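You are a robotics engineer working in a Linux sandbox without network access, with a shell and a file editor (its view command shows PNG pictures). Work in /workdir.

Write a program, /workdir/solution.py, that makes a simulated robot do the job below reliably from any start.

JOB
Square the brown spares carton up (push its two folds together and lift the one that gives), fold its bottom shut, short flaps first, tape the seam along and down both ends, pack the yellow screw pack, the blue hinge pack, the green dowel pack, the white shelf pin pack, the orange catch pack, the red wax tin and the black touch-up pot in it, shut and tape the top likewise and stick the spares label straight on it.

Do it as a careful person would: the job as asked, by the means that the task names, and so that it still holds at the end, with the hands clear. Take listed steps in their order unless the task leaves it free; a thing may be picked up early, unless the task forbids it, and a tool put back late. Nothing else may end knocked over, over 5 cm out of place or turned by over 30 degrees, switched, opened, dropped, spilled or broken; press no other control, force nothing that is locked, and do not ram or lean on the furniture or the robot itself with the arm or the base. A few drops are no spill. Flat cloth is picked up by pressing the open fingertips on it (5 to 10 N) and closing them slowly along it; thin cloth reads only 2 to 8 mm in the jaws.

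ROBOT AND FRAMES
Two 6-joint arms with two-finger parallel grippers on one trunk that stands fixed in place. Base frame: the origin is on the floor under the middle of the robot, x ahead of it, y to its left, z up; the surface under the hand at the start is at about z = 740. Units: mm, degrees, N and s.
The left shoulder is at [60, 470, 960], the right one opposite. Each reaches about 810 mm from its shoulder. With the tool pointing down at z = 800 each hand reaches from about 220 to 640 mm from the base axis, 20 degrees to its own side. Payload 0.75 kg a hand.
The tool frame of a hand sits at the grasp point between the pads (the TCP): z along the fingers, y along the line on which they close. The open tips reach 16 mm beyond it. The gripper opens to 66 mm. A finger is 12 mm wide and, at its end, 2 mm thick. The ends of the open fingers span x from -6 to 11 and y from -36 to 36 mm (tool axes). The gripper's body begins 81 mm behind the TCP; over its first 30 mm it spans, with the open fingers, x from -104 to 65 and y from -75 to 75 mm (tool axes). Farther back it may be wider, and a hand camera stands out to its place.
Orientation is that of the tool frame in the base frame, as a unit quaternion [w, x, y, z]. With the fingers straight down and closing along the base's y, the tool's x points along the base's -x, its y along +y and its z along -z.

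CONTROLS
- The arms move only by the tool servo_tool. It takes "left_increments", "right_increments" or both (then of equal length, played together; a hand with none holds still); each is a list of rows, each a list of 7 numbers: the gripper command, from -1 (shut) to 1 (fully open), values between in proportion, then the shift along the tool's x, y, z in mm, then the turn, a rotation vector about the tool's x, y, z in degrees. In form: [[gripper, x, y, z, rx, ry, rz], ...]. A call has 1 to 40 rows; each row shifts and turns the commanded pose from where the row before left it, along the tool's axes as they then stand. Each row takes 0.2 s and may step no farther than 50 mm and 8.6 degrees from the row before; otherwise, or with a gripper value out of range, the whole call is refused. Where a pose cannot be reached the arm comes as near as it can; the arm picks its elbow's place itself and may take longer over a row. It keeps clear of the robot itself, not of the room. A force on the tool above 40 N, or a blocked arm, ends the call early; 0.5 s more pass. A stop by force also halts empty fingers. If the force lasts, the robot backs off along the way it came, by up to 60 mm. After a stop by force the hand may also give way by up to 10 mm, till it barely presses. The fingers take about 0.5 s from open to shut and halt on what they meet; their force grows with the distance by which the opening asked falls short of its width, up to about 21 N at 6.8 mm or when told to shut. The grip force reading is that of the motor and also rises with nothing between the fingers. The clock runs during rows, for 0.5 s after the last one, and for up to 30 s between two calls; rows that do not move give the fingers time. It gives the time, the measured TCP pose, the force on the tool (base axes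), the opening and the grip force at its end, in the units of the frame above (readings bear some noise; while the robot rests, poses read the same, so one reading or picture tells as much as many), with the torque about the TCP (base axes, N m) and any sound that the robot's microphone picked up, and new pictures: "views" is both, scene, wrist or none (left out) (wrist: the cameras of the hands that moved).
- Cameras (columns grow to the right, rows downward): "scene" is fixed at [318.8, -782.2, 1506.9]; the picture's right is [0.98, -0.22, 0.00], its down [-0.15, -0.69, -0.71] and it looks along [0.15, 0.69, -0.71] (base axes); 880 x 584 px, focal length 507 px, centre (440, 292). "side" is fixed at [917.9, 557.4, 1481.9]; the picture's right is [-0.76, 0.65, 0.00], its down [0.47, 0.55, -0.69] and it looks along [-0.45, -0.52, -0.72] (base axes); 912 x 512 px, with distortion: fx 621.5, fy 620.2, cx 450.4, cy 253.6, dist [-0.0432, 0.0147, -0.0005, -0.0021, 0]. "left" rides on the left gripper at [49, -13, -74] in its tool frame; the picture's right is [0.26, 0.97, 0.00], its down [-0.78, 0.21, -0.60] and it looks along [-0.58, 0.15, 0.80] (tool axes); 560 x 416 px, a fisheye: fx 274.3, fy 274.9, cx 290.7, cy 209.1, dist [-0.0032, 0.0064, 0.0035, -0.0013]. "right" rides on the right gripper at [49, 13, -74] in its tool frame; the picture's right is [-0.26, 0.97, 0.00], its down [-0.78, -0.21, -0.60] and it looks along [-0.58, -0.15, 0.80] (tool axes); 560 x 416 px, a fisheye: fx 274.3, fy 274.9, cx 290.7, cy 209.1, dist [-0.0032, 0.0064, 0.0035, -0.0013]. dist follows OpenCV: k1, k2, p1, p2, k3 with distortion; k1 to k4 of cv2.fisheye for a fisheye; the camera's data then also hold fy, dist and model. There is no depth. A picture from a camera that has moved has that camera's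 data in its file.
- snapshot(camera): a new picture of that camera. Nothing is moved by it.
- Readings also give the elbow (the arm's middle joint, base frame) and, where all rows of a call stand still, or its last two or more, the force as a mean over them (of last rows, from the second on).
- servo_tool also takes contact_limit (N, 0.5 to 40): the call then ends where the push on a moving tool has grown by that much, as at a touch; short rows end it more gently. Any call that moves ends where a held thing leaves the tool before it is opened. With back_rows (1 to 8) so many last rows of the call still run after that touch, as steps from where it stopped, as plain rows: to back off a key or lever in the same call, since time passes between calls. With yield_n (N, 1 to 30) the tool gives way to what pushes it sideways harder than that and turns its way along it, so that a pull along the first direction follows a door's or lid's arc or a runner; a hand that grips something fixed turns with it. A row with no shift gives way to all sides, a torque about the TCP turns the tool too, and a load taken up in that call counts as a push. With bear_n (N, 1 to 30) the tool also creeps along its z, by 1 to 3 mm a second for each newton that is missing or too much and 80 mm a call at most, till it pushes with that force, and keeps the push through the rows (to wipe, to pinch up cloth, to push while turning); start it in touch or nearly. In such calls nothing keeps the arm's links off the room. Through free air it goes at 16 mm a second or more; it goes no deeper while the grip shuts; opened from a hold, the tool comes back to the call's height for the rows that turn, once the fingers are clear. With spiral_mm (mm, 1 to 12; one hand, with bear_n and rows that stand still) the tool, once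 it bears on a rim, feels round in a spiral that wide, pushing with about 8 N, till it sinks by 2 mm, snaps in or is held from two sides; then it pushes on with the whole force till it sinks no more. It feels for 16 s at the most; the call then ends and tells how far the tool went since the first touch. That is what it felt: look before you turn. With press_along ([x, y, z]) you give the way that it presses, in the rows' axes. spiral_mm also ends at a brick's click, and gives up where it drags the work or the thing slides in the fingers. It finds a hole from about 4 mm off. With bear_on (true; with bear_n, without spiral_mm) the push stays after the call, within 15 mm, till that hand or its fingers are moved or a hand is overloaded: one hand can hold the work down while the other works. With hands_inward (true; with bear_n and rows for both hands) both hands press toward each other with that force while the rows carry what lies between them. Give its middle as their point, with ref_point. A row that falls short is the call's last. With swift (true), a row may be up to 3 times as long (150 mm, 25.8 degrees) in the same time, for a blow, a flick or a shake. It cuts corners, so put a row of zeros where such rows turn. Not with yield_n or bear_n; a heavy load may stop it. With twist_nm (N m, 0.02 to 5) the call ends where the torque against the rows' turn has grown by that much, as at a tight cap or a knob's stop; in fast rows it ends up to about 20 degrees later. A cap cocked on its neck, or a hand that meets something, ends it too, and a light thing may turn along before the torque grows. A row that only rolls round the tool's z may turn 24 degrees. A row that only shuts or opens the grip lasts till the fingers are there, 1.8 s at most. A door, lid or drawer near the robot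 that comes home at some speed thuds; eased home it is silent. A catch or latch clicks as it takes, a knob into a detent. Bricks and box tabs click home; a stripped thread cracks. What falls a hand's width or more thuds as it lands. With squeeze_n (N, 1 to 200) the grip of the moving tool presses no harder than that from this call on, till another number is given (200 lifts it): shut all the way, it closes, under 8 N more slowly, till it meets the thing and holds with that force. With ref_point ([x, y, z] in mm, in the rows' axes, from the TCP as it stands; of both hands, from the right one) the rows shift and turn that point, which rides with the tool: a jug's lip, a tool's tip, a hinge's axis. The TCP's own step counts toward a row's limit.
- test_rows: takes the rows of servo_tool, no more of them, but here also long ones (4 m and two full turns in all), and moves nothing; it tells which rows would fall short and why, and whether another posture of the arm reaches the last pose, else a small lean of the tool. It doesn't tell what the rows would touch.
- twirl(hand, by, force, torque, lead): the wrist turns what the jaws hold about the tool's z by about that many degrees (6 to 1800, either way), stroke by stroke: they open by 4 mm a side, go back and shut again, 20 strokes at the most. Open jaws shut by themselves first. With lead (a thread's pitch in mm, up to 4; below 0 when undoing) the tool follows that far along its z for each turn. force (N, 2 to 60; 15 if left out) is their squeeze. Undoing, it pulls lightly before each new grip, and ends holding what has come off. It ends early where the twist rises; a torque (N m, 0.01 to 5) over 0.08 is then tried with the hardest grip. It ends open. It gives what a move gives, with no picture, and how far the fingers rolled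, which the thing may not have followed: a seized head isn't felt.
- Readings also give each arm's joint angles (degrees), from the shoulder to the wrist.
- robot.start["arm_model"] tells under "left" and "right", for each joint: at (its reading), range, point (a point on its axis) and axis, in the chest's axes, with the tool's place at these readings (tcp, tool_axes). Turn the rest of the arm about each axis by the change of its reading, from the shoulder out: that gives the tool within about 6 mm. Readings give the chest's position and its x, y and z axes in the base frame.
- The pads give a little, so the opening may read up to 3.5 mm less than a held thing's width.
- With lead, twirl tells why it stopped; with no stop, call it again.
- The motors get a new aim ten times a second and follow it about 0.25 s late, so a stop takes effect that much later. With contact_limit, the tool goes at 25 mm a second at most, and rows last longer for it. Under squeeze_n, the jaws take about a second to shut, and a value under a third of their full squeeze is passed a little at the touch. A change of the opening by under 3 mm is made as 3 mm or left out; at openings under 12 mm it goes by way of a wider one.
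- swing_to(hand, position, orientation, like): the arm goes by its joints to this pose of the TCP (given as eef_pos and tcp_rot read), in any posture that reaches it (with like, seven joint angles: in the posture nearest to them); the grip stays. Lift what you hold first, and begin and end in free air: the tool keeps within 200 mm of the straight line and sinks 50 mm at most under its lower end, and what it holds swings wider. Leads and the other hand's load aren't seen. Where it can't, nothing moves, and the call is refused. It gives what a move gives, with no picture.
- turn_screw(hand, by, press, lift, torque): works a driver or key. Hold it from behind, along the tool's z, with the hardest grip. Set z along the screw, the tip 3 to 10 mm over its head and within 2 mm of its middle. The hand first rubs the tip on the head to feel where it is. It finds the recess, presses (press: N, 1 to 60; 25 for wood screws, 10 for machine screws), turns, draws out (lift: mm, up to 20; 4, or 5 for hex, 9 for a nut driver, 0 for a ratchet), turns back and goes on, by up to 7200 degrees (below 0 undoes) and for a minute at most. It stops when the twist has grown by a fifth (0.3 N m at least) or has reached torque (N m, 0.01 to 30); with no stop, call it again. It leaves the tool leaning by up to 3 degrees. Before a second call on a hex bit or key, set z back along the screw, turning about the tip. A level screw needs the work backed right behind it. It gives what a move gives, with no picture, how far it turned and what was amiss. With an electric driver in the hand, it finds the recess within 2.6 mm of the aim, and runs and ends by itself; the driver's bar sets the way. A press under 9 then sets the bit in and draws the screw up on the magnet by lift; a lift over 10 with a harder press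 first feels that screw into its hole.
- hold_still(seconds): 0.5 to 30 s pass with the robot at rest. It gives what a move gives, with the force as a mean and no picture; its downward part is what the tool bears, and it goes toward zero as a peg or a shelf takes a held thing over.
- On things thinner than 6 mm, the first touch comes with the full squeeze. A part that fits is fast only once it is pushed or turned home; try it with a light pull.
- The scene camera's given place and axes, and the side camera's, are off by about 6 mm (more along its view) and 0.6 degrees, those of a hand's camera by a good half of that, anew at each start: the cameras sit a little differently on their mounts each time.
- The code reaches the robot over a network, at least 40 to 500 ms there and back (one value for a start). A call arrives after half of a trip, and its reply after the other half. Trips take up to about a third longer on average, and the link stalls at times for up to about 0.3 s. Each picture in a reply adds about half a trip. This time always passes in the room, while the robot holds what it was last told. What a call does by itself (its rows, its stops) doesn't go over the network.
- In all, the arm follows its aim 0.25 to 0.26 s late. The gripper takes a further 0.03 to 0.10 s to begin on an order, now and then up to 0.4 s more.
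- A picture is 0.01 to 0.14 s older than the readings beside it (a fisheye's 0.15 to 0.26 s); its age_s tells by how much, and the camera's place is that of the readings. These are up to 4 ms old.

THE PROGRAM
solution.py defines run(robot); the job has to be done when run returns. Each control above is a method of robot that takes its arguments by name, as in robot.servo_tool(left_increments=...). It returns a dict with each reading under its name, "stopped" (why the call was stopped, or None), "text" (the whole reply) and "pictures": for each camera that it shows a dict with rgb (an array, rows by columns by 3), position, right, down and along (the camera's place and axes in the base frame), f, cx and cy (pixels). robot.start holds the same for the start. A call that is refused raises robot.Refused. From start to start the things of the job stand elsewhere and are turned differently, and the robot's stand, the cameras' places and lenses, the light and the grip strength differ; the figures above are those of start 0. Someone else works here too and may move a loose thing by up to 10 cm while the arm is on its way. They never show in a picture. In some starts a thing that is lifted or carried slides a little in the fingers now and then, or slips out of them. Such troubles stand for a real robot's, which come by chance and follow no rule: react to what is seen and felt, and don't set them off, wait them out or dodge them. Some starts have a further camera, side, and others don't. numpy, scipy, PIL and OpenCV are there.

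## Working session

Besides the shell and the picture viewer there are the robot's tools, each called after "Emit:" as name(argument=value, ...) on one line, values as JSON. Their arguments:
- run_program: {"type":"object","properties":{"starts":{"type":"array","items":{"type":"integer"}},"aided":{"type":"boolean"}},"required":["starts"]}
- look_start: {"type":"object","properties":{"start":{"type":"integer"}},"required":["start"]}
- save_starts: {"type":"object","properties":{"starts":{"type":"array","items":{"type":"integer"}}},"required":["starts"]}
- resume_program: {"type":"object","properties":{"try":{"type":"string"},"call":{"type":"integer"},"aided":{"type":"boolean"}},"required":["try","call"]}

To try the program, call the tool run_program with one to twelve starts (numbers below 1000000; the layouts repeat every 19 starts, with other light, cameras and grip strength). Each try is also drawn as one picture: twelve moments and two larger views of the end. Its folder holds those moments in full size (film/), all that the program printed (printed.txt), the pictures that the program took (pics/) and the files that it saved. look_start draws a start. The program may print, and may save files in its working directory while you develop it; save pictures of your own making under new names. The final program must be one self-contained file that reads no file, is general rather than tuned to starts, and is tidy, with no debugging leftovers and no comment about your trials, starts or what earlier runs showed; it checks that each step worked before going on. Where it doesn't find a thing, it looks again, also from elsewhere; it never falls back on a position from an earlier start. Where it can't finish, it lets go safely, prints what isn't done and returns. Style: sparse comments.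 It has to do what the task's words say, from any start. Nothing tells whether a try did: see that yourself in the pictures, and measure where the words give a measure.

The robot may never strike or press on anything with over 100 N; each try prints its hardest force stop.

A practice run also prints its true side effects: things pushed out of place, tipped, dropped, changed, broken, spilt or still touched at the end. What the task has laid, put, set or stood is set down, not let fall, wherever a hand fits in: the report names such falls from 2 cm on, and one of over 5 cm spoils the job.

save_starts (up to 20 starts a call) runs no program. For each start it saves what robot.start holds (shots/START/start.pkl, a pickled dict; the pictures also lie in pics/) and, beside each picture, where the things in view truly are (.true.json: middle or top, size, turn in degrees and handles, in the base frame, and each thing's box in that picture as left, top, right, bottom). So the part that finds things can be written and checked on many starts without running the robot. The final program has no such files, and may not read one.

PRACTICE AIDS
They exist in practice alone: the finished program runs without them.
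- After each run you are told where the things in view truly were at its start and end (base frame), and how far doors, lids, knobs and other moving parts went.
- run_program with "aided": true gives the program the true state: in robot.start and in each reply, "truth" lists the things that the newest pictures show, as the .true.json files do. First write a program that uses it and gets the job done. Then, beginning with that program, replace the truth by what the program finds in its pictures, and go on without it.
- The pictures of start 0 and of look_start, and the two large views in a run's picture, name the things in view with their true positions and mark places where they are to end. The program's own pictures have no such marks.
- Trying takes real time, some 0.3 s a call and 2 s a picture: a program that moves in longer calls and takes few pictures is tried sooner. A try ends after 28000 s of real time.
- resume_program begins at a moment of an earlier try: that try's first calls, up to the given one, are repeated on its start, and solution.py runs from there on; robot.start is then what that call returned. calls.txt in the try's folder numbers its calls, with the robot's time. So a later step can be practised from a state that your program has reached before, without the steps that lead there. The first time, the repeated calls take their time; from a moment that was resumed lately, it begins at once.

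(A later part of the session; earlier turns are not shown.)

```bash
cd /workdir; cat p1_arm.py
```

```text
from contextlib import suppress
from functools import cached_property, partial

import cv2
import numpy as np
from scipy.linalg import block_diag
from scipy.ndimage import gaussian_filter1d, maximum_filter1d
from scipy.spatial.transform import Rotation

X, Y, Z = np.eye(3)
HANDS = ('left', 'right')
SIDE = {'left': -1, 'right': 1}
TABLE = 740.0


class Stuck(Exception):
    """A step could not be done."""


def check(condition, complaint):
    if not condition:
        raise Stuck(complaint)


def sn(a):
    return np.sin(np.radians(a))


def cs(a):
    return np.cos(np.radians(a))


def vec(*v):
    return np.array(v, float)


def norm(v):
    return float(np.linalg.norm(v))


def unit(v):
    return np.asarray(v, float) / norm(v)


def wrap(a, period=360):
    return (a + period / 2) % period - period / 2


def steps(a, b, size):
    return np.linspace(a, b, int(np.ceil(norm(np.subtract(b, a)) / size - 1e-3)) + 1)[1:]


def heading(v):
    return float(np.degrees(np.arctan2(v[1], v[0])))


def rot(axis, a):
    x, y, z = axis
    K = np.array([[0, -z, y], [z, 0, -x], [-y, x, 0]])
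    return np.eye(3) + sn(a) * K + (1 - cs(a)) * K @ K


def spin(v):
    return Rotation.from_rotvec(v, degrees=True).as_matrix()


def turn_between(A, B):
    return Rotation.from_matrix(A.T @ B).as_rotvec(degrees=True)


def frame(z, x=None, y=None):
    z = unit(z)
    x = np.cross(y, z) if x is None else x - z * (x @ z)
    return np.column_stack([unit(x), np.cross(z, unit(x)), z])


def tool(azimuth=0, lean=0, roll=0):
    """Fingers down, tipped by lean toward the azimuth."""
    return rot(Z, azimuth) @ rot(Y, 180 - lean) @ rot(Z, roll)


def tip_at(p, R, y=0):
    return p - R @ vec(0, y, 16)


# ---------------------------------------------------------------- arms

CHEST = vec(0, 0, 960)
SHOULDER = {'left': vec(60, 470, 960), 'right': vec(60, -470, 960)}
JOINT_SIGN = {'left': vec(-1, 1, 1, -1, 1, -1), 'right': np.ones(6)}
LOW, HIGH = vec(-175, -104, 19, -175, -105, -175), vec(175, 70, 178, 175, 126, 175)
UPPER, FORE, HAND, KINK = 305.86, 300.0, 199.7, 11.23
GIVE = vec(0.78, 0.27, 0.24, 0.9, 0.8, 1.5)  # degrees a joint yields per N m
DRAG = vec(0.2, 0.48, 0.42, 0.05, 0.05, 0.35)  # degrees it trails by friction
SAG = vec(0, 0.155, 0.24, 0.3, 0.3, 0)


def chain(h, q):
    A, upper, fore = rot(Z, q[0]), q[1] + KINK, q[1] + q[2]
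    elbow = SHOULDER[h] + UPPER * A @ vec(sn(upper), 0, cs(upper))
    B = A @ rot(Y, fore)
    wrist = elbow + FORE * B[:, 2]
    C = B @ rot(Z, q[3])
    D = C @ rot(Y, q[4])
    axes = np.array([Z, A[:, 1], A[:, 1], B[:, 2], C[:, 1], D[:, 2]])
    points = np.array([SHOULDER[h], SHOULDER[h], elbow, wrist, wrist, wrist])
    return wrist + HAND * D[:, 2], D @ rot(Z, q[5]), axes, points


def fk(h, q):
    return chain(h, q)[:2]


def ik(h, p, R, flipped=False):
    w = p - HAND * R[:, 2] - SHOULDER[h]
    c = (w @ w - UPPER ** 2 - FORE ** 2) / (2 * UPPER * FORE)
    e = np.arccos(np.clip(c, -1, 1))
    upper = np.arctan2(np.hypot(*w[:2]), w[2]) - np.arctan2(FORE * np.sin(e), UPPER + FORE * np.cos(e))
    M = (rot(Z, heading(w)) @ rot(Y, np.degrees(upper + e))).T @ R
    s = -1 if flipped else 1
    return vec(heading(w), np.degrees(upper) - KINK, np.degrees(e) + KINK,
               heading(s * M[:, 2]), s * np.degrees(np.arccos(np.clip(M[2, 2], -1, 1))), heading(s * vec(-M[2, 0], M[2, 1])))


def reach(h, p, q):
    """Brings the tool to p with the wrist joints as they are in q."""
    for _ in range(6):
        at, _, axes, points = chain(h, q)
        q[:3] += np.clip(np.degrees(np.linalg.solve(np.cross(axes[:3], at - points[:3]).T, p - at)), -15, 15)
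    return q


def stretch(h, p, R):
    return norm(p - HAND * R[:, 2] - SHOULDER[h])


def eased(h, p, R):
    """Leans the tool away from the shoulder as far as the reach requires."""
    for _ in range(50):
        if stretch(h, p, R) < 594:
            break
        R = rot(unit(np.cross(R[:, 2], p - SHOULDER[h])), 0.7) @ R
    return R


def margin(q):
    return min((q - LOW).min(), (HIGH - q).min())


def torques(h, q, wrench):
    p, _, axes, points = chain(h, q)
    return np.cross(axes, p - points) @ wrench[:3] / 1000 + axes @ wrench[3:]


def own_weight(h, q):
    hand = np.r_[-8 * Z, np.cross(fk(h, q)[1] @ vec(-0.015, 0, -0.11), -8 * Z)]
    fore = 1.05 * sn(q[1] + q[2])
    return torques(h, q, hand) + vec(0, 3.2 * sn(q[1] + KINK) + fore, fore, 0, 0, 0)


class Arm:
    """Joint readings plus offset are the true angles, and the stand is a little askew. Commands allow for give, friction and sag."""

    def __init__(self, h):
        self.h, self.offset, self.stand, self.grip = h, np.zeros(6), np.zeros(6), 1.0

    def pose(self, q):
        (p, R), S = fk(self.h, q + self.offset), spin(self.stand[3:])
        return S @ (p - CHEST) + CHEST + self.stand[:3], S @ R

    def own(self, p, R):
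        S = spin(self.stand[3:]).T
        return S @ (p - CHEST - self.stand[:3]) + CHEST, S @ R

    def read(self, reply):
        h = self.h
        R = Rotation.from_quat(np.roll(reply[h + '_tcp_rot'], -1)).as_matrix()
        self.q = ik(h, vec(*reply[h + '_eef_pos']), R, reply[h + '_joint angles'][5] < 0)
        self.p, self.R = self.pose(self.q)
        self.width = reply[h + '_width']

    def rebase(self, q):
        self.goal, self.loaded, self.sent = q.copy(), q.copy(), q.copy()
        self.load, self.way, self.trim = np.zeros((3, 6))

    @property
    def aim(self):
        return self.pose(self.goal)

    @property
    def miss(self):
        return self.p - self.aim[0]

    def row(self, q, load):
        loaded = q + GIVE * torques(self.h, q + self.offset, load)
        self.way = np.clip(self.way + (loaded - self.loaded) / 0.15, -1, 1)
        self.trim = self.trim * np.exp(-np.abs(q - self.goal).max() / 15)
        send = loaded + DRAG * self.way - SAG * own_weight(self.h, q) + self.trim
        (pa, Ra), (pb, Rb) = fk(self.h, self.sent), fk(self.h, send)
        self.goal, self.loaded, self.sent, self.load = q, loaded, send, load
        return np.r_[self.grip, Ra.T @ (pb - pa), turn_between(Ra, Rb)].tolist()

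    def plan(self, p=None, R=None, grip=None, force=None):
        """Returns the way to a waypoint as a function of 0..1, and its length in mm, degrees and N."""
        (p0, R0), way, f0 = self.own(*self.aim), [self.goal + self.offset], self.load
        p, R = self.own(self.aim[0] if p is None else p, self.aim[1] if R is None else R)
        R = eased(self.h, p, R)
        f = f0 if force is None else np.r_[force, np.zeros(6 - len(force))]
        self.grip = self.grip if grip is None else grip
        flipped = self.goal[4] < 0
        turn, change = turn_between(R0, R), ik(self.h, p, R, flipped) - way[0]
        wide = norm(turn) > 60 or np.abs(change[3:]).max() > 80
        marks = np.linspace(0, 1, 2 + int(max(norm(p - p0) / 20, np.abs(change).max() / 6)))
        for s in marks[1:]:
            at = p0 + (p - p0) * s
            q = reach(self.h, at, way[0] + change * s) if wide else ik(self.h, at, R0 @ spin(turn * s), flipped)
            check(margin(q) >= 0 and np.abs(q - way[-1]).max() <= 35, f'the {self.h} hand cannot reach {np.round(p)}')
            way.append(q)
        poses = [fk(self.h, q)[1] for q in way]
        swept = max(norm(turn_between(A, B)) for A, B in zip(poses, poses[1:])) / marks[1]
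        return (lambda s: (vec(*(np.interp(s, marks, j) for j in np.transpose(way))) - self.offset, f0 + (f - f0) * s),
                (norm(p - p0), swept, norm(f - f0)))


class Body:
    def __init__(self, robot):
        self.robot, self.heard, self.doubted = robot, [], np.zeros(2)
        self.arm = {h: Arm(h) for h in HANDS}
        self.left, self.right = self.arm['left'], self.arm['right']
        self.mount = {name: np.zeros(6) for name in robot.start['pictures']}
        self.gain = {name: np.ones(3) for name in self.mount}
        self.take(robot.start)
        for arm in self.arm.values():
            arm.rebase(arm.q)

    def take(self, reply):
        self.reply = reply
        self.heard += (reply.get('heard') or '').split(', ')
        for arm in self.arm.values():
            arm.read(reply)
        return reply

    def swing(self, h, q):
        """Goes by the joints to these readings, which also makes the commanded pose known."""
        p, R = fk(h, q)
        self.take(self.robot.swing_to(hand=h, position=p.tolist(), like=np.insert(q * JOINT_SIGN[h], 2, 0).tolist(),
                                      orientation=np.roll(Rotation.from_matrix(R).as_quat(), 1).tolist()))
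        self.arm[h].rebase(q)
        check(not self.reply['stopped'], self.reply['stopped'])

    def flip(self, h, p, R, flipped):
        self.swing(h, ik(h, *self.arm[h].own(p, R), flipped) - self.arm[h].offset)

    def send(self, rows, **options):
        for i in range(0, len(next(iter(rows.values()))), 40):
            reply = self.take(self.robot.servo_tool(**{h + '_increments': r[i:i + 40] for h, r in rows.items()}, **options))
            if reply['stopped']:
                for h, arm in self.arm.items():
                    if h in rows or 'its limit' in reply['stopped']:
                        arm.rebase(arm.q)
                        with suppress(self.robot.Refused):
                            self.swing(h, arm.q)
                raise Stuck(reply['stopped'])

    def go(self, *ways, step=30, turn=6, hold=1, settle=0, tol=1.2, **options):
        """Each way maps hands to (position, orientation, grip, force exerted); what is left out stays."""
        rows = {h: [] for way in ways for h in way}
        saved = {h: dict(vars(self.arm[h])) for h in rows}
        try:
            for way in ways:
                plans = {h: self.arm[h].plan(*way.get(h, ())) for h in rows}
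                n = int(np.ceil(max(1, *(max(d / step, a / turn, f / 3) for _, (d, a, f) in plans.values()))))
                for h, (at, _) in plans.items():
                    rows[h] += [self.arm[h].row(*at((i + 1) / n)) for i in range(n)]
        except Stuck:
            for h in rows:
                vars(self.arm[h]).update(saved[h])
            raise
        self.send({h: r + self.still(h, hold) for h, r in rows.items()}, **options)
        for _ in range(settle):
            off = [self.arm[h] for h in rows if norm(self.arm[h].miss) > tol]
            if not off:
                break
            for arm in off:
                arm.trim = np.clip(arm.trim + arm.goal - arm.q, -2.5, 2.5)
            self.send({arm.h: [arm.row(arm.goal, arm.load)] + self.still(arm.h, 1) for arm in off})

    def convey(self, *ways, **options):
        """Carries a thing along the ways. After a stop it goes back along them, unless the thing has dropped from its only hand."""
        try:
            self.go(*ways, **options)
        except Stuck as why:
            if len(ways[0]) > 1 or 'left the tool' not in str(why):
                off = [sum(norm(p - self.arm[h].p) + norm(turn_between(R, self.arm[h].R)) for h, (p, R, *_) in way.items()) for way in ways]
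                self.go(*ways[np.argmin(off)::-1], **options)
            raise

    def still(self, h, n):
        return [[float(self.arm[h].grip), 0, 0, 0, 0, 0, 0]] * n

    def move(self, h, *waypoints, **options):
        self.go(*({h: w} for w in waypoints), **options)

    def jaws(self, hands, grip, **options):
        self.go({h: (None, None, grip) for h in hands}, hold=3, **options)

    def shifted(self, h, d):
        return self.arm[h].aim[0] + d,

    def wait(self, seconds):
        self.take(self.robot.hold_still(seconds=seconds))
```

```bash
cd /workdir; cat p2_see.py
```

```text
# ---------------------------------------------------------------- cameras

TABLE_RGB = vec(106, 136, 118)
# ranges of hue, saturation and brightness, once the table has been balanced to its own colour
COLOURS = {'table': (95, 180, 0.1, 0.4, 45, 230), 'card': (22, 45, 0.22, 0.57, 50, 999), 'tape': (26, 44, 0.57, 1, 70, 999),
           'yellow': (38, 66, 0.48, 1, 55, 999), 'orange': (11, 28, 0.52, 1, 110, 999), 'red': (-20, 11, 0.35, 1, 70, 999),
           'green': (110, 155, 0.42, 1, 60, 999), 'blue': (200, 240, 0.35, 1, 70, 999), 'white': (0, 360, 0, 0.17, 135, 999),
           'black': (0, 360, 0, 1, 0, 68), 'robot': (0, 360, 0, 0.25, 0, 95), 'slate': (180, 260, 0, 0.4, 0, 140)}


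def block(p, R, low, high, flare=(0, 0, 0, 0)):
    """A solid as six planes; its sides (-x, -y, +x, +y) may flare out behind its front face."""
    A = np.vstack([-np.eye(3), np.eye(3)])
    A[[0, 1, 3, 4], 2] = flare
    b = np.r_[np.negative(low), high] + A[:, 2] * high[2] * [1, 1, 0, 1, 1, 0]
    return A @ R.T, b + A @ R.T @ p


def robot_solids(h, q, width):
    p, R, axes, points = chain(h, q)
    w = width / 2
    solids = [block(p, R, (-9, w - 2, -75), (13, w + 6, 19), (0.42, 0, 0.42, 0.5)),
              block(p, R, (-9, -w - 6, -75), (13, 2 - w, 19), (0.42, 0.5, 0.42, 0)),
              block(p, R, (-36, -80, -110), (36, 80, -58)), block(p, R, (-120, -35, -150), (0, 35, -85))]
    for a, b in zip((points[0] - 130 * Z, points[0], points[2], points[3]), (points[0], points[2], points[3], p - 105 * R[:, 2])):
        solids.append(block(a, frame(b - a, y=axes[1]), (-50, -55, -45), (50, 55, norm(b - a) + 45 * (len(solids) < 7))))
    return solids


class View:
    """A picture, with the camera's pose corrected by what the calibration has found."""

    def __init__(self, bot, name, picture):
        self.name, self.rgb = name, picture['rgb']
        self.told = vec(*picture['position']), frame(picture['along'], x=vec(*picture['right']))
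        self.f, self.c = vec(picture['f'], picture.get('fy', picture['f'])), vec(picture['cx'], picture['cy'])
        self.k, self.fisheye = picture.get('dist', np.zeros(5)), picture.get('model') == 'fisheye'
        self.arms = {h: (arm.q, arm.width) for h, arm in bot.arm.items()}
        self.gain, self.masks = bot.gain[name], {}
        self.locate(bot)

    def balanced(self):
        return cv2.GaussianBlur(self.rgb * np.float32(self.gain), (0, 0), 0.6)

    @cached_property
    def tones(self):
        return cv2.transform(np.log(self.balanced() + 25), np.array([[0.3, 0.5, 0.2], [1.5, -1.5, 0], [0, -1.5, 1.5]]))

    def colour(self, names):
        if names not in self.masks:
            h, s, v = cv2.split(cv2.cvtColor(self.balanced(), cv2.COLOR_RGB2HSV))
            self.masks[names] = np.any([((h - h0) % 360 <= h1 - h0) & (s0 <= s) & (s <= s1) & (v0 <= v) & (v <= v1)
                                        for h0, h1, s0, s1, v0, v1 in map(COLOURS.get, names.split())], 0).astype(np.float32)
        return self.masks[names]

    def locate(self, bot, extra=0):
        p, R = self.told
        if self.name in HANDS:
            q = self.arms[self.name][0]
            (p0, R0), (p1, R1) = fk(self.name, q), bot.arm[self.name].pose(q)
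            p, R = p1 + R1 @ R0.T @ (p - p0), R1 @ R0.T @ R
        fix = bot.mount[self.name] + extra
        self.p, self.R = p + R @ fix[:3], R @ spin(fix[3:])
        self.solids = [s for h, (q, width) in self.arms.items() for s in robot_solids(h, q + bot.arm[h].offset, width)]

    def pixel(self, P):
        v, k = (P - self.p) @ self.R, self.k
        if self.fisheye:
            r = np.hypot(v[..., 0], v[..., 1]) + 1e-9
            t = np.arctan2(r, v[..., 2])
            u = v[..., :2] * (t * np.polyval([k[3], k[2], k[1], k[0], 1], np.minimum(t * t, 2)) / r)[..., None]
        else:
            x, y = np.moveaxis(v[..., :2] / np.maximum(v[..., 2:], 1), -1, 0)
            r2 = np.minimum(x * x + y * y, 2)
            g = np.polyval([k[4], k[1], k[0], 1], r2) + 2 * (k[2] * y + k[3] * x)
            u = np.stack([x * g + k[3] * r2, y * g + k[2] * r2], -1)
        return u * self.f + self.c

    def framed(self, u):
        x, y, (rows, columns, _) = u[..., 0], u[..., 1], self.rgb.shape
        inside = (x > 3) & (y > 3) & (x < columns - 4) & (y < rows - 4)
        return inside & ((x - self.c[0]) ** 2 + (y - self.c[1]) ** 2 < 272 ** 2) if self.fisheye else inside

    def shows(self, P, solids=(), now=True):
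        """Tells which points are in the picture and hidden neither by the robot nor by these solids."""
        seen, rays = self.framed(self.pixel(P)).ravel() | (not now), np.float32(P - self.p).reshape(-1, 3).T
        for A, b in (*self.solids * now, *solids):
            room = np.float32(b - A @ self.p)[:, None]
            if room.min() < 0:
                rate = np.float32(A) @ rays + 1e-9
                t = room / rate
                seen &= np.where(rate < 0, t, 0).max(0) >= np.where(rate > 0, t, 0.995).min(0).clip(None, 0.995)
        return seen.reshape(P.shape[:-1])

    def sample(self, image, u):
        flat = u.reshape(-1, 2).astype(np.float32)
        flat = np.resize(flat, (len(flat) // 1000 + 1, 1000, 2))
        values = cv2.remap(image, flat, None, cv2.INTER_LINEAR, borderMode=cv2.BORDER_REPLICATE)
        return values.reshape(-1, *image.shape[2:])[:u.size // 2].reshape(u.shape[:-1] + image.shape[2:])


def plane(xs, ys, z):
    return np.stack(np.broadcast_arrays(xs[:, None], ys, z), -1).astype(float)


def smooth(image, mask, sigma):
    return cv2.GaussianBlur(image * mask, (0, 0), sigma) / (cv2.GaussianBlur(mask, (0, 0), sigma) + 1e-4)


def ground(view, P, seen, sigma, outlines):
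    """The table as seen from straight above, either its outlines against the card or its own mottle, and a weight."""
    u, size = view.pixel(P), P[1, 0, 0] - P[0, 0, 0]
    table, card, grey = np.moveaxis(view.sample(view.layers, u), -1, 0)
    if outlines:
        mask = (table + card) * seen
        return smooth(table / (table + card + 1e-3), mask, sigma / size), cv2.GaussianBlur(mask, (0, 0), sigma / size) ** 2 * seen
    mask = cv2.erode(np.float32(table > 0.9) * seen, np.ones((3, 3)))
    image = smooth(grey, mask, sigma / size) - smooth(grey, mask, 3 * sigma / size)
    return image, cv2.GaussianBlur(mask, (0, 0), 2 * sigma / size) ** 4 * mask


def camera_moves(bot, views):
    """How each view's place and axes change with the unknowns: joint offsets, the stand, the mounts and each view's own play."""
    n, names = len(views), list(bot.mount)
    moves = np.zeros((n, 6, 3 + len(names) + n, 6))
    for i, v in enumerate(views):
        for k in (3 + names.index(v.name), i - n):
            moves[i, :3, k, :3], moves[i, 3:, k, 3:] = v.R, np.radians(v.R)
        if v.name in HANDS:
            _, _, axes, points = chain(v.name, v.arms[v.name][0] + bot.arm[v.name].offset)
            moves[i, :, HANDS.index(v.name)] = np.radians(np.c_[np.cross(axes, v.p - points), axes].T)
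            moves[i, :3, 2, :3], moves[i, :, 2, 3:] = np.eye(3), np.radians(np.c_[np.cross(np.eye(3), v.p - CHEST), np.eye(3)].T)
    return moves.reshape(6 * n, -1)


def compare(views, P, seen, sigma, outlines):
    """The normal equations for moving the views onto their common picture of the table, and how like the others each is."""
    size = P[1, 0, 0] - P[0, 0, 0]
    images, W = np.stack([ground(v, P, m, sigma, outlines) for v, m in zip(views, seen)], 1)
    for w, v in zip(W, views):
        w *= np.minimum(1, v.f[0] * (v.p[2] - TABLE) ** 0.5 * np.linalg.norm(P - v.p, axis=-1) ** -1.5 / 0.5) ** 2
    error = (images - (W * images).sum(0) / (W.sum(0) + 1e-9)) ** 2
    noise = (W * error).sum() / (W - W * W / (W.sum(0) + 1e-9)).sum()
    for w, e in zip(W, error):
        w /= noise + smooth(e, w, 4 * sigma / size)
    mean, shared = (W * images).sum(0) / (W.sum(0) + 1e-9), (W > 0.1 * W.max(0) + 1e-6).sum(0) > 1
    shared &= cv2.erode(np.uint8(shared), np.ones((3, 3))) > 0
    slope, images, W = np.stack(np.gradient(mean, size), -1)[shared], images[:, shared], W[:, shared] * np.float32((size / sigma) ** 2 / 30)
    J, H, g = np.zeros((len(views), 6, len(slope)), np.float32), [], []
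    for i, (v, w) in enumerate(zip(views, W)):
        ray = P[shared] - v.p
        rise = np.c_[slope, -(slope * ray[:, :2]).sum(1) / ray[:, 2]]
        j = np.c_[rise, np.cross(ray, rise)].T
        J[i] = j * w
        H.append(J[i] @ j.T)
        g.append(J[i] @ (images[i] - mean[shared]))
    J = J.reshape(6 * len(views), -1)
    J /= np.sqrt(W.sum(0))
    rest = ((W * images).sum(0) - W * images) / (W.sum(0) - W + 1e-9)
    W *= W.sum(0) > 1.1 * W
    likeness = (W * images * rest).sum(1) / np.sqrt((W * images ** 2).sum(1) * (W * rest ** 2).sum(1) + 1e-12)
    return block_diag(*H) - J @ J.T, np.ravel(g), likeness


def calibrate(bot, views):
    """Finds the joints' offsets and the cameras' true mounts that make all views of the table agree."""
    n, names = len(views), list(bot.mount)
    doubt = np.ravel([(2, 0.7, 0.7, 4, 4, 4)] * 2 + [(3, 3, 1, 0.4, 0.4, 0.4)]
                     + [vec(5, 5, 9, 0.6, 0.6, 0.6) * (0.55 if k in HANDS else 1) for k in names] + [(0.4, 0.4, 0.4, 0.06, 0.06, 0.06)] * n)
    x = np.array([bot.left.offset, bot.right.offset, bot.left.stand, *bot.mount.values(), *np.zeros((n, 6))])
    for v in views:
        v.layers = cv2.GaussianBlur(np.dstack([v.colour('table'), v.colour('card'), np.log(v.rgb.mean(-1, np.float32) + 10)]), (0, 0), 0.9)
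        v.masks.clear()
    for size, sigma, outlines, rounds in ((12, 36, True, 4), (8, 14, True, 4), (6, 8, False, 5), (4, 4, False, 5), (3, 2.5, False, 4)):
        P = plane(np.arange(230, 1000, size), np.arange(-650, 600, size), TABLE + 5 * outlines)
        seen = [v.shows(P) & (np.linalg.norm(P - v.p, axis=-1) < 2.6 * (v.p[2] - TABLE)) for v in views]
        for _ in range(rounds):
            (H, g, likeness), moves = compare(views, P, seen, sigma, outlines), camera_moves(bot, views)
            x += np.linalg.solve(moves.T @ H @ moves + np.diag(doubt ** -2), moves.T @ g - x.ravel() / doubt ** 2).reshape(-1, 6)
            bot.left.offset, bot.right.offset, bot.left.stand, bot.right.stand = x[[0, 1, 2, 2]]
            bot.mount.update(zip(names, x[3:]))
            for v, extra in zip(views, x[-n:]):
                v.locate(bot, extra)
    DBG.update(likeness=likeness)
    return {name: np.median([s for s, v in zip(likeness, views) if v.name == name]) for name in names}


def balance(bot, views):
    table = plane(np.arange(310, 680, 5), np.arange(-500, 500, 5), TABLE)
    for name in bot.gain:
        own = [v for v in views if v.name == name]
        green = np.vstack([v.sample(v.rgb, u)[v.sample(v.colour('table'), u) > 0.99] for v in own for u in [v.pixel(table[v.shows(table)])]])
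        if len(green) > 100:
            bot.gain[name] = TABLE_RGB / np.median(green, 0)
        for v in own:
            v.gain, v.masks = bot.gain[name], {}


# ---------------------------------------------------------------- finding things

class Shape:
    """How a thing should look: short pieces of its edges, coloured spots on its faces, and solids that hide them."""

    def __init__(self, p, R, size, colours):
        self.p, self.R, self.size, self.colours = p, R, size, colours
        self.edges, self.spots, self.solids = np.zeros((0, 2, 3)), {}, []

    def line(self, *corners):
        at = np.vstack([corners[0], *(steps(a, b, self.size) for a, b in zip(corners, corners[1:]))]) @ self.R.T + self.p
        self.edges = np.vstack([self.edges, np.stack([at[:-1], at[1:]], 1)])

    def paint(self, colour, spots):
        self.spots[colour] = np.vstack([*self.spots.get(colour, []), np.reshape(spots, (-1, 3)) @ self.R.T + self.p])

    def surround(self, colour, o, e, f):
        self.paint(colour, [o + s * e + t * f for s in np.linspace(-1, 1, 9) for t in np.linspace(-1, 1, 9) if max(abs(s), abs(t)) == 1])

    def frame(self, o, e, f, colour=None):
        """A rectangle about o with the half sides e and f."""
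        self.line(o - e - f, o + e - f, o + e + f, o - e + f, o - e - f)
        if colour:
            s, t = (np.linspace(-1, 1, 2 * int(norm(d) / self.size + 1.5) + 1)[1::2] for d in (e, f))
            self.paint(colour, o + s[:, None, None] * e + t[:, None] * f)

    def panel(self, o, e, f, colour=None):
        self.frame(o, e, f, colour)
        half = vec(norm(e) - 0.5, norm(f) - 0.5, 0.1)
        self.solids.append(block(self.p + self.R @ o, self.R @ frame(np.cross(e, f), x=e), -half, half))

    def box(self, o, half, colour, top=None):
        for i, s in ((0, 1), (0, -1), (1, 1), (1, -1), (2, 1)):
            n, e, f = np.roll(np.diag(half), -i, 0)
            self.panel(o + s * n, e, f, top if i == 2 else colour)

    def drum(self, o, radius, height, colour, top=None):
        """An upright cylinder below the point o."""
        around = np.array([rot(Z, a)[0] for a in np.arange(0, 361, 20)])
        self.line(*o + radius * around)
        if top:
            self.paint(top, o + radius * np.vstack([0.75 * around[::2], 0.4 * around[::3]]))
        if height:
            self.line(*o + radius * around - height * Z)
            self.paint(colour, [o + radius * around - k * height * Z for k in (0.3, 0.7)])
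            A = np.vstack([around, Z, -Z]) @ self.R.T
            self.solids.append((A, A @ (self.p + self.R @ o) + np.r_[np.full(len(around), radius - 1), 0, height]))


def search(model, x, views, shift, turn):
    """Slides and turns the shape over the table to where its colours agree best with the pictures."""
    x, size = vec(*x), min(model(x).size * 1.3, max(3, shift / 8))
    grid = plane(*[np.arange(-shift, shift + 1, size)] * 2, 0).reshape(-1, 1, 3)
    maps = [{c: cv2.blur(np.maximum(v.colour(c), 0.4 * v.colour('robot')), (3, 3)) for c in model(x).spots} for v in views]
    best = (-1,)
    for yaw in np.linspace(-turn, turn, 1 + 2 * int(np.ceil(turn / max(3, turn / 4)))):
        shape, score = model(np.r_[x[:2], x[2] + yaw, x[3:]]), 0
        for c, spots in shape.spots.items():
            hits, count = np.full(len(grid), 0.3), 1
            for v, seen in zip(views, maps):
                P = spots[v.shows(spots, shape.solids, shift < 50)]
                u = v.pixel(P[::len(P) // (30 if shift > 50 else 120) + 1] + grid)
                weight = 1e5 / max(norm(shape.p - v.p), 300) ** 2
                hits, count = hits + weight * np.where(v.framed(u), v.sample(seen[c], u), 0.4).sum(1), count + weight * u.shape[1]
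            score = score + np.log(0.05 + hits / count) / len(shape.spots)
        score = np.exp(score) - 0.05 - 0.01 * (np.linalg.norm(grid[:, 0], axis=1) / shift + abs(yaw) / (turn + 1))
        best = max(best, (score.max(), *grid[score.argmax(), 0, :2], yaw))
    x[:3] += best[1:]
    return (x, best[0]) if size == 3 else search(model, x, views, min(24, 2 * size), turn / 5)


def ridges(view, shape, offsets):
    """For each visible piece of edge, the strength of the picture's edges along its normal, where one side has the thing's colour."""
    seen = view.shows(shape.edges.mean(1), shape.solids)
    u, normal = view.pixel(shape.edges[seen].mean(1)), np.diff(view.pixel(shape.edges[seen]), axis=1)[:, 0, ::-1] * (1, -1)
    length = np.linalg.norm(normal, axis=1)[:, None]
    normal /= length
    at = u[:, None] + offsets[:, None] * normal[:, None]
    along, side = normal[:, None, ::-1] * (1.5, -1.5), normal[:, None] * 0.8
    slope = np.linalg.norm(sum(view.sample(view.tones, at + side + k * along) - view.sample(view.tones, at - side + k * along)
                               for k in (-1, 0, 1)), axis=-1) / 3
    own, robot = view.colour(shape.colours), view.colour('robot') * ('black' not in shape.colours)
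    fits = np.maximum(view.sample(own, at + 3 * side), view.sample(own, at - 3 * side))
    clear = 1 - np.maximum(view.sample(robot, at + 4 * side), view.sample(robot, at - 4 * side))
    peak = (slope == maximum_filter1d(slope, 7)) & (slope > 0.04) & view.framed(at)
    return peak * fits * clear * slope / (slope + 0.1) * np.minimum(length / 3, 1), seen, u, normal


def support(shape, views):
    return sum((ridges(v, shape, np.arange(-6, 6.1, 0.5))[0][:, 4:-4].max(1) - 0.25).sum() for v in views)


def scan(model, x, views, k, values):
    """Tries one parameter over its whole range."""
    tries = [np.r_[x[:k], value, x[k + 1:]] for value in (x[k], *values)]
    return tries[np.argmax([support(model(y), views) + 3 * (y is tries[0]) for y in tries])]


def fit(model, x, spread, views):
    """Moves the shape's parameters till its edges lie on the pictures' edges; also gives the share that do."""
    x, start, free = vec(*x), vec(*x), np.flatnonzero(spread)
    spread = vec(*spread)[free]
    for width, blur in ((18, 1.8), (9, 1.2), (5, 0.8)):
        shape, offsets, J, S = model(x), np.arange(-width, width, 1 / 3), [], []
        moved = np.array([model(x + 0.01 * e).edges.mean(1) for e in np.eye(len(x))[free]])
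        for v in views:
            strength, seen, u, normal = ridges(v, shape, offsets)
            J.append(((v.pixel(moved[:, seen]) - u) * normal).sum(-1).T / 0.01)
            S.append(strength)
        J, S, dx = np.vstack(J), np.vstack(S), np.zeros(len(free))
        soft = np.pad(gaussian_filter1d(S, 3 * blur), ((0, 0), (1, 1)))
        for k in [*range(len(free))] * 2 * (width > 5):
            tries = np.linspace(-1, 1, 61) * spread[k] * width / 18
            cells = ((J @ dx)[:, None] + J[:, k, None] * (tries - dx[k]) + width) * 3 + 1.5
            score = np.take_along_axis(soft, cells.clip(0, soft.shape[1] - 1).astype(int), 1).sum(0)
            dx[k] = tries[(score - 1e-3 * np.abs(tries) / spread[k]).argmax()]
        for _ in range(12):
            near = S * np.exp(-0.5 * ((offsets - (J @ dx)[:, None]) / blur) ** 2)
            weight, found = near.max(1), offsets[near.argmax(1)]
            dx = np.linalg.solve(J.T * weight @ J + np.diag(4 / spread ** 2), J.T @ (weight * found) + (start - x)[free] * 4 / spread ** 2)
        x[free] += dx
    DBG.update(n=len(weight), sd=np.sqrt(np.diag(np.linalg.inv(J.T * weight @ J + np.diag(4 / spread ** 2)))))
    return x, (weight > 0.15).sum() / (len(weight) + 10)


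DBG = {}
```

```bash
cd /workdir; cat p2b_shapes.py p2c_look.py
```

```text
# ---------------------------------------------------------------- the things

LONG, WIDE, HIGH_WALL, FLAP, CARD = 122.0, 87.0, 101.0, 87.0, 3.5  # half sizes between mid-planes; wall, flap, thickness
RIM = {'bottom': TABLE + 186.5, 'top': TABLE + 103}  # height of the long flaps' creases with that end up
BOARD, FLOOR, FEEDER, HANDLE = TABLE + 9, TABLE + 7.5, TABLE + 84, TABLE + 38
# size, and the size of the white label on top
SPARES = {'yellow screw pack': ((72, 48, 35), (63, 36)), 'blue hinge pack': ((76, 44, 26), (67, 33)),
          'green dowel pack': ((68, 45, 40), (60, 33)), 'white shelf pin pack': ((56, 40, 30), (49, 30)),
          'orange catch pack': ((64, 40, 28), (57, 29)), 'red wax tin': ((52, 52, 24), (45, 45)),
          'black touch-up pot': ((42, 42, 40), (34, 34))}


class Place:
    """Level axes: a along a thing (a carton's toward the right hand's end), b across it."""

    def __init__(self, pose, z):
        self.pose, self.o, self.R = vec(*pose[:3]), vec(pose[0], pose[1], z), rot(Z, pose[2])
        self.a, self.b, self.yaw = self.R[:, 0], self.R[:, 1], pose[2]

    def at(self, *v):
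        return self.o + self.R @ vec(*v)


class Carton(Place):
    """x holds the pose, the shear and the angles of the left and right short flap and the near and far long one, 0 straight, 90 shut."""

    def __init__(self, x, end, lying):
        super().__init__(x, TABLE if lying else RIM[end])
        self.x, self.end, self.lying = vec(*x), end, lying
        self.shear, self.short, self.long, self.flat = self.x[3], self.x[4:6], self.x[6:], x[3] < 15

    def but(self, pose=None, shear=90, short=None, long=None, end=None, lying=False):
        flaps = [old if new is None else [new] * 2 for old, new in ((self.short, short), (self.long, long))]
        return Carton(np.r_[self.pose if pose is None else pose, shear, flaps[0], flaps[1]], end or self.end, lying)

    def shape(self, x):
        return flat_shape(x) if self.flat else carton_shape(x, self.end, self.lying)


def flat_shape(x):
    """The folded carton, placed by the middle of the wall that lies on the table."""
    shape = Shape(vec(x[0], x[1], TABLE), rot(Z, x[2]), 10, 'card')
    for s in (-1, 1):
        shape.line(vec(47, 50 * s, 12), vec(47, 133.5 * s, 12), vec(-118, 133.5 * s, 8), vec(-118, 50 * s, 8))
        shape.line(vec(51, 50 * s, 13), vec(51, 137.5 * s, 13), vec(286, 137.5 * s, 12), vec(286, 50 * s, 12))
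    shape.line(vec(-121, -47, 6), vec(-121, 47, 6))
    shape.line(vec(289, -47, 11), vec(289, 47, 11))
    shape.paint('card', plane(np.linspace(-112, 280, 17), np.linspace(-127, 127, 11), 11))
    shape.surround('table', 84 * X, 215 * X, 150 * Y)
    return shape


def carton_shape(x, end, lying):
    """The carton with that end up or, if it lies, toward the robot."""
    shear, flaps = x[3], x[4:]
    across, R = vec(cs(shear), sn(shear), 0), rot(Z, x[2])
    shape = Shape(vec(x[0], x[1], TABLE), R, 12, 'card tape')
    shape.surround('table', 0 * Z, 150 * X, (150 if lying else 112) * Y)
    if lying:
        shape.R = R @ rot(X, 90)
        shape.p = shape.p + shape.R @ (WIDE * across + vec(0, CARD, HIGH_WALL) / 2)
    else:
        shape.p = vec(x[0], x[1], RIM[end])
    sides = [(s * LONG * X, across, s * np.cross(across, Z), WIDE, 4) for s in (-1, 1)] + [(s * WIDE * across, X, s * Y, LONG, 0) for s in (-1, 1)]
    for (middle, along, out, half, drop), angle in zip(sides, flaps):
        wall = middle + out * CARD / 2
        depth = HIGH_WALL + (2 if end == 'top' else -drop)
        shape.panel(wall - Z * (depth + drop) / 2, along * (half + CARD / 2), Z * (depth - drop) / 2, 'card tape')
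        up = (Z * cs(angle) - out * sn(angle)) * FLAP / 2
        shape.panel(middle - Z * drop + up, along * (half - 4), up, 'card tape')
        if end == 'bottom':
            shape.panel(wall - Z * (depth + FLAP / 2 - 0.75), along * (half - 4), Z * (FLAP / 2 - 0.75), 'card tape')
    return shape


def spare_shape(x, name):
    """One of the spares standing upright: x holds its pose and the height of its foot."""
    (length, width, height), label = SPARES[name]
    colour = name.split()[0]
    shape = Shape(vec(x[0], x[1], x[3]), rot(Z, x[2]), 6, colour + ' white')
    shape.surround('card table', 0 * Z, X * (length / 2 + 7), Y * (width / 2 + 7))
    if length == width:
        shape.drum(Z * height, length / 2, height, colour)
        shape.drum(Z * height, label[0] / 2, 0, None, 'white')
    else:
        half = vec(length, width, height) / 2
        for s in (-1, 1):
            shape.panel(half * (s, 0, 1), half * Y, half * Z, colour)
            shape.panel(half * (0, s, 1), half * X, half * Z)
        shape.panel(Z * height, half * X, half * Y)
        shape.frame(Z * height, X * label[0] / 2, Y * label[1] / 2, 'white')
        shape.surround(colour, Z * height, X * (label[0] + length) / 4, Y * (label[1] + width) / 4)
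    return shape


def label_shape(x):
    shape = Shape(vec(x[0], x[1], x[3]), rot(Z, x[2]), 6, 'white')
    shape.frame(0 * Z, 57 * X, 38 * Y, 'white')
    shape.surround('card tape robot black slate', 0 * Z, 68 * X, 49 * Y)
    return shape


def gun_shape(p, R):
    shape = Shape(p, R, 8, 'red tape black')
    shape.drum(vec(131, 29, 25), 37.7, 0, None, 'red')
    shape.drum(vec(131, 29, 25), 54.6, 48, 'tape')
    shape.drum(vec(236, -30, 29.5), 12, 0, None, 'black')
    shape.box(8 * X, vec(64, 11.5, 14), 'red', 'red')
    return shape


def lying_gun(x):
    return gun_shape(vec(x[0], x[1], HANDLE), rot(Z, x[2]))
# ---------------------------------------------------------------- looking

NO_FORCE = np.zeros(3)
# poses of the left hand for the calibration (position, azimuth, lean, roll); the right hand mirrors them
TOUR = ((320, 390, 1050, -50, 40, 20), (480, 480, 960, -110, 50, -100), (290, 500, 1080, -60, 40, -120), (280, 230, 940, 40, 10, 130),
        (510, 190, 940, 60, 30, 70), (380, -50, 970, -20, 55, 110), (550, -20, 920, -40, 40, -30), (490, 70, 930, -110, 30, 150),
        (340, -140, 970, -110, 55, -90), (260, 70, 1000, -80, 60, -110))
REST = {'left': (vec(330, 400, 1060), tool(-30, 10), 1, NO_FORCE), 'right': (vec(300, -440, 1060), tool(15, 10), 1, NO_FORCE)}


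def shoot(bot, cameras):
    bot.views = [View(bot, name, bot.robot.snapshot(camera=name)['pictures'][name]) for name in cameras]
    return bot.views


def withdraw(bot, posts=REST):
    """Raises the hands clear of the work and takes them to these waypoints."""
    bot.go({h: (np.r_[bot.arm[h].aim[0][:2], max(bot.arm[h].aim[0][2], min(posts[h][0][2], 1050))], None, None, NO_FORCE) for h in posts},
           posts, hold=2)


def rest(bot):
    """Swings the hands to rest; a right wrist that is flipped over is first taken to where it has room to turn back."""
    if bot.right.goal[4] < 0:
        bot.move('right', nip(Place((250, -265, -22), 950), 0, grip=None))
    for h in HANDS:
        try:
            bot.flip(h, *REST[h][:2], False)
        except bot.robot.Refused:
            withdraw(bot, {h: REST[h]})


def let_go(bot):
    """Opens the jaws a little, backs the hands out of the work and takes them to rest."""
    arms = bot.arm.items()
    with suppress(Stuck):
        bot.go({h: (None, None, min(1, (arm.width + 12) / 33 - 1) if arm.width > 1 else -1, NO_FORCE) for h, arm in arms}, hold=4)
    for back, up in ((20, 5), (20, 10), (0, 50), (0, 50), (0, 50), (0, 50)):
        for h, arm in arms:
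            if arm.p[2] < (1040 if arm.q[4] > 0 else 900):
                with suppress(Stuck):
                    bot.move(h, bot.shifted(h, up * Z - back * arm.R[:, 2]), step=12)
    rest(bot)


def get_bearings(bot):
    for h, arm in bot.arm.items():
        bot.swing(h, arm.q)
    views = []
    for shift in (0, -20):
        withdraw(bot)
        views += shoot(bot, [name for name in bot.mount if name not in HANDS])
        for h in HANDS:
            for x, y, z, azimuth, lean, roll in TOUR:
                s = -SIDE[h]
                bot.move(h, (vec(x, y * s, z - shift), tool(azimuth * s, lean + shift / 4, roll * s), 1), hold=3)
                views += shoot(bot, [h])
            withdraw(bot, {h: REST[h]})
        balance(bot, views)
        agreed = calibrate(bot, views)
        bot.fixed = [name for name in bot.mount if name not in HANDS and agreed[name] > 0.5]
        for arm in bot.arm.values():
            arm.p, arm.R = arm.pose(arm.q)
        if min(agreed[h] for h in HANDS) > 0.5:
            return views
    raise Stuck('the cameras could not be calibrated')


def lookout(target, azimuth, tilt, far):
    R = tool(azimuth + 180, tilt - 20)
    return target + far * rot(Z, azimuth) @ vec(sn(tilt), 0, cs(tilt)) - R @ vec(49, 0, -74), R, 1, NO_FORCE


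def around(target, hands=HANDS):
    return [{h: lookout(target, 15 - (85 + turn) * SIDE[h], tilt, 460) for h in hands} for turn, tilt in ((0, 50), (30, 35))]


def above(h, target, far=330):
    return [{h: lookout(target, 180 + turn * SIDE[h], 25, far + more)} for turn, more in ((20, 0), (60, 70))]


def match(model, guess, spread, views, shift, turn, ranges=()):
    def place(x, shift, turn):
        x, agree = search(model, x, views, shift, turn * (spread[2] > 0))
        return fit(model, x, spread[:3], views)[0], agree
    x, agree = place(guess, shift, turn)
    y = x
    for k, values in ranges:
        y = scan(model, y, views, k, values)
    if (y != x).any():
        x, agree = place(y, 24, 6)
    x, sharp = fit(model, x, spread, views)
    return x, agree, sharp


def find(bot, what, model, guess, spread, posts, cameras=(), ranges=()):
    """Looks for a thing near where it should be and farther off, then from elsewhere."""
    for post in posts:
        withdraw(bot, post)
        views = shoot(bot, {*post, *cameras})
        x, agree, sharp = max((match(model, guess, spread, views, shift, turn, ranges) for shift, turn in ((24, 6), (150, 40))),
                              key=lambda m: m[1] * m[2])
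        DBG.update(agree=agree, sharp=sharp)
        if agree * sharp > 0.27:
            return x
    raise Stuck(f'the {what} was not found')


def doubt(bot, what, x, moved):
    """Asks for a new look at a thing that seems to have been moved, unless such a look has just found it here again."""
    if moved and norm(np.subtract(x[:2], bot.doubted)) > 6:
        bot.doubted = x[:2]
        raise Stuck(f'the {what} seems to have moved')


def confirm(bot, what, model, x, cameras):
    """A last look from close by, in case the thing was moved while the arm was on its way."""
    views = shoot(bot, cameras)
    (_, here), (y, there) = search(model, x, views, 4, 0), search(model, x, views, 110, 24)
    DBG.update(here=here, there=there, off=norm(y[:2] - x[:2]))
    doubt(bot, what, x, norm(y[:2] - x[:2]) > 14 and there > here + 0.08)


def approach(bot, C, *ways, **options):
    """Goes near the carton and looks whether its edges are still where they were."""
    bot.go(*ways, **options)
    x, sharp = fit(C.shape, C.x, (4, 4, 2), shoot(bot, (*HANDS, *bot.fixed)))
    DBG.update(here=sharp, there=0, off=norm(x[:2] - C.x[:2]))
    doubt(bot, 'carton', C.x, sharp < 0.36 or norm(x[:2] - C.x[:2]) > 9)


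def see_carton(bot, C, unsure='', hands=HANDS):
    """Finds the carton about where and how C has it. Its shear and its short or long flaps may be unsure."""
    if C.flat and not unsure:
        x = find(bot, 'flat carton', flat_shape, C.x, (10, 10, 5), around(C.at(84, 0, 20)), bot.fixed)
        return Carton(x, C.end, True)
    ranges = [(3, range(3, 120, 6))] * ('shear' in unsure)
    ranges += [(k, range(-70, 100, 9)) for name, pair in (('long', (6, 7)), ('short', (4, 5))) if name in unsure for k in pair]
    spread = (12, 12, 5, 1.5, 0, 0, 4, 4) if min(C.long) > 80 else (12, 12, 5, 5, 15, 15, 15, 15)
    x = find(bot, 'carton', lambda x: carton_shape(x, C.end, C.lying), C.x, spread,
             around(C.o + Z * (70 if C.lying else -30), hands), (*HANDS, *bot.fixed), ranges)
    return Carton(x, C.end, C.lying)


def taped(bot, C):
    """Tells, from the last look and one more, whether a band unlike the card runs along the seam and down both ends."""
    views = bot.views
    withdraw(bot, around(C.o - 30 * Z)[1])
    views += shoot(bot, HANDS)
    solids = C.shape(np.r_[C.pose, [90] * 5]).solids
    for part in (np.arange(-160, -132, 5), np.arange(-115, 116, 10), np.arange(135, 163, 5)):
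        P = np.array([[C.at(np.clip(a, -125, 125), b, min(3, 125 - abs(a))) for b in (-42, -11, 11, 42)] for a in part])
        contrast = np.full(len(P), -1.0)
        for v in views:
            tones = v.sample(v.tones, v.pixel(P)) * (0.5, 1, 1)
            step = np.linalg.norm(tones[:, 1:3] - tones[:, ::3], axis=-1).min(1)
            contrast = np.where(v.shows(P, solids).all(1), np.maximum(contrast, step), contrast)
        DBG.setdefault('tape', []).append(contrast)
        if (contrast > 0.1).sum() < 0.7 * (contrast >= 0).sum():
            return False
    return True


def see_label(bot, L):
    return Place(find(bot, 'label', label_shape, (*L.pose, L.o[2]), (6, 6, 8), above('right', L.o, 280)), L.o[2])


def see_gun(bot, G):
    return Place(find(bot, 'tape gun', lying_gun, G.pose, (8, 8, 5), above('right', G.at(90, 0, 0))), HANDLE)


def see_spare(bot, name, P, posts):
    """Finds one of the spares, on the board or, if card does not show round it, on the table."""
    model, spread = partial(spare_shape, name=name), (6, 6, 8 * ('pack' in name))
    x, view = find(bot, name, model, (*P.pose, P.o[2]), (*spread, 5), posts), bot.views[0]
    z = TABLE if view.sample(view.colour('table'), view.pixel(model(x).spots['card table'])).mean() > 0.6 else BOARD
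    return Place(fit(model, (*x[:3], z), spread, bot.views)[0], z)


class Room:
    """How far each spot of the table lies from the things on it, the flat carton aside."""

    def __init__(self, views, C):
        P = plane(np.arange(170, 700, 3), np.arange(-400, 320, 3), TABLE)
        free = sum(v.sample(v.colour('table'), v.pixel(P)) * v.shows(P) for v in views) > 0.9
        ends = [np.argmax(column) for column in free.T]
        self.edge = 170 + 3 * np.percentile(ends, 25)
        free |= (np.abs((P - C.at(84, 0, 0)) @ C.R) < (211, 144, 1)).all(-1) | (P[..., 0] < self.edge + 15)
        self.gap = 3 * cv2.distanceTransform(cv2.medianBlur(free.astype(np.uint8), 5), cv2.DIST_L2, 5)

    def about(self, pose, a, b):
        """The least gap round a rectangle."""
        P = plane(np.linspace(*a, 30), np.linspace(*b, 30), 0) @ rot(Z, pose[2]).T + pose
        return self.gap[((P[..., 0] - 168.5) // 3).astype(int).clip(0), ((P[..., 1] + 401.5) // 3).astype(int)].min()


def locate_spares(bot, names):
    """Tells roughly where these spares stand on the robot's left."""
    views = []
    for post in above('left', vec(440, 320, BOARD), 400):
        withdraw(bot, post)
        views += shoot(bot, ['left'])
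    return {name: Place(search(lambda x: spare_shape(x, name), (440, 320, -90, BOARD), views, 280, 90 * ('pack' in name))[0], BOARD)
            for name in names}
```

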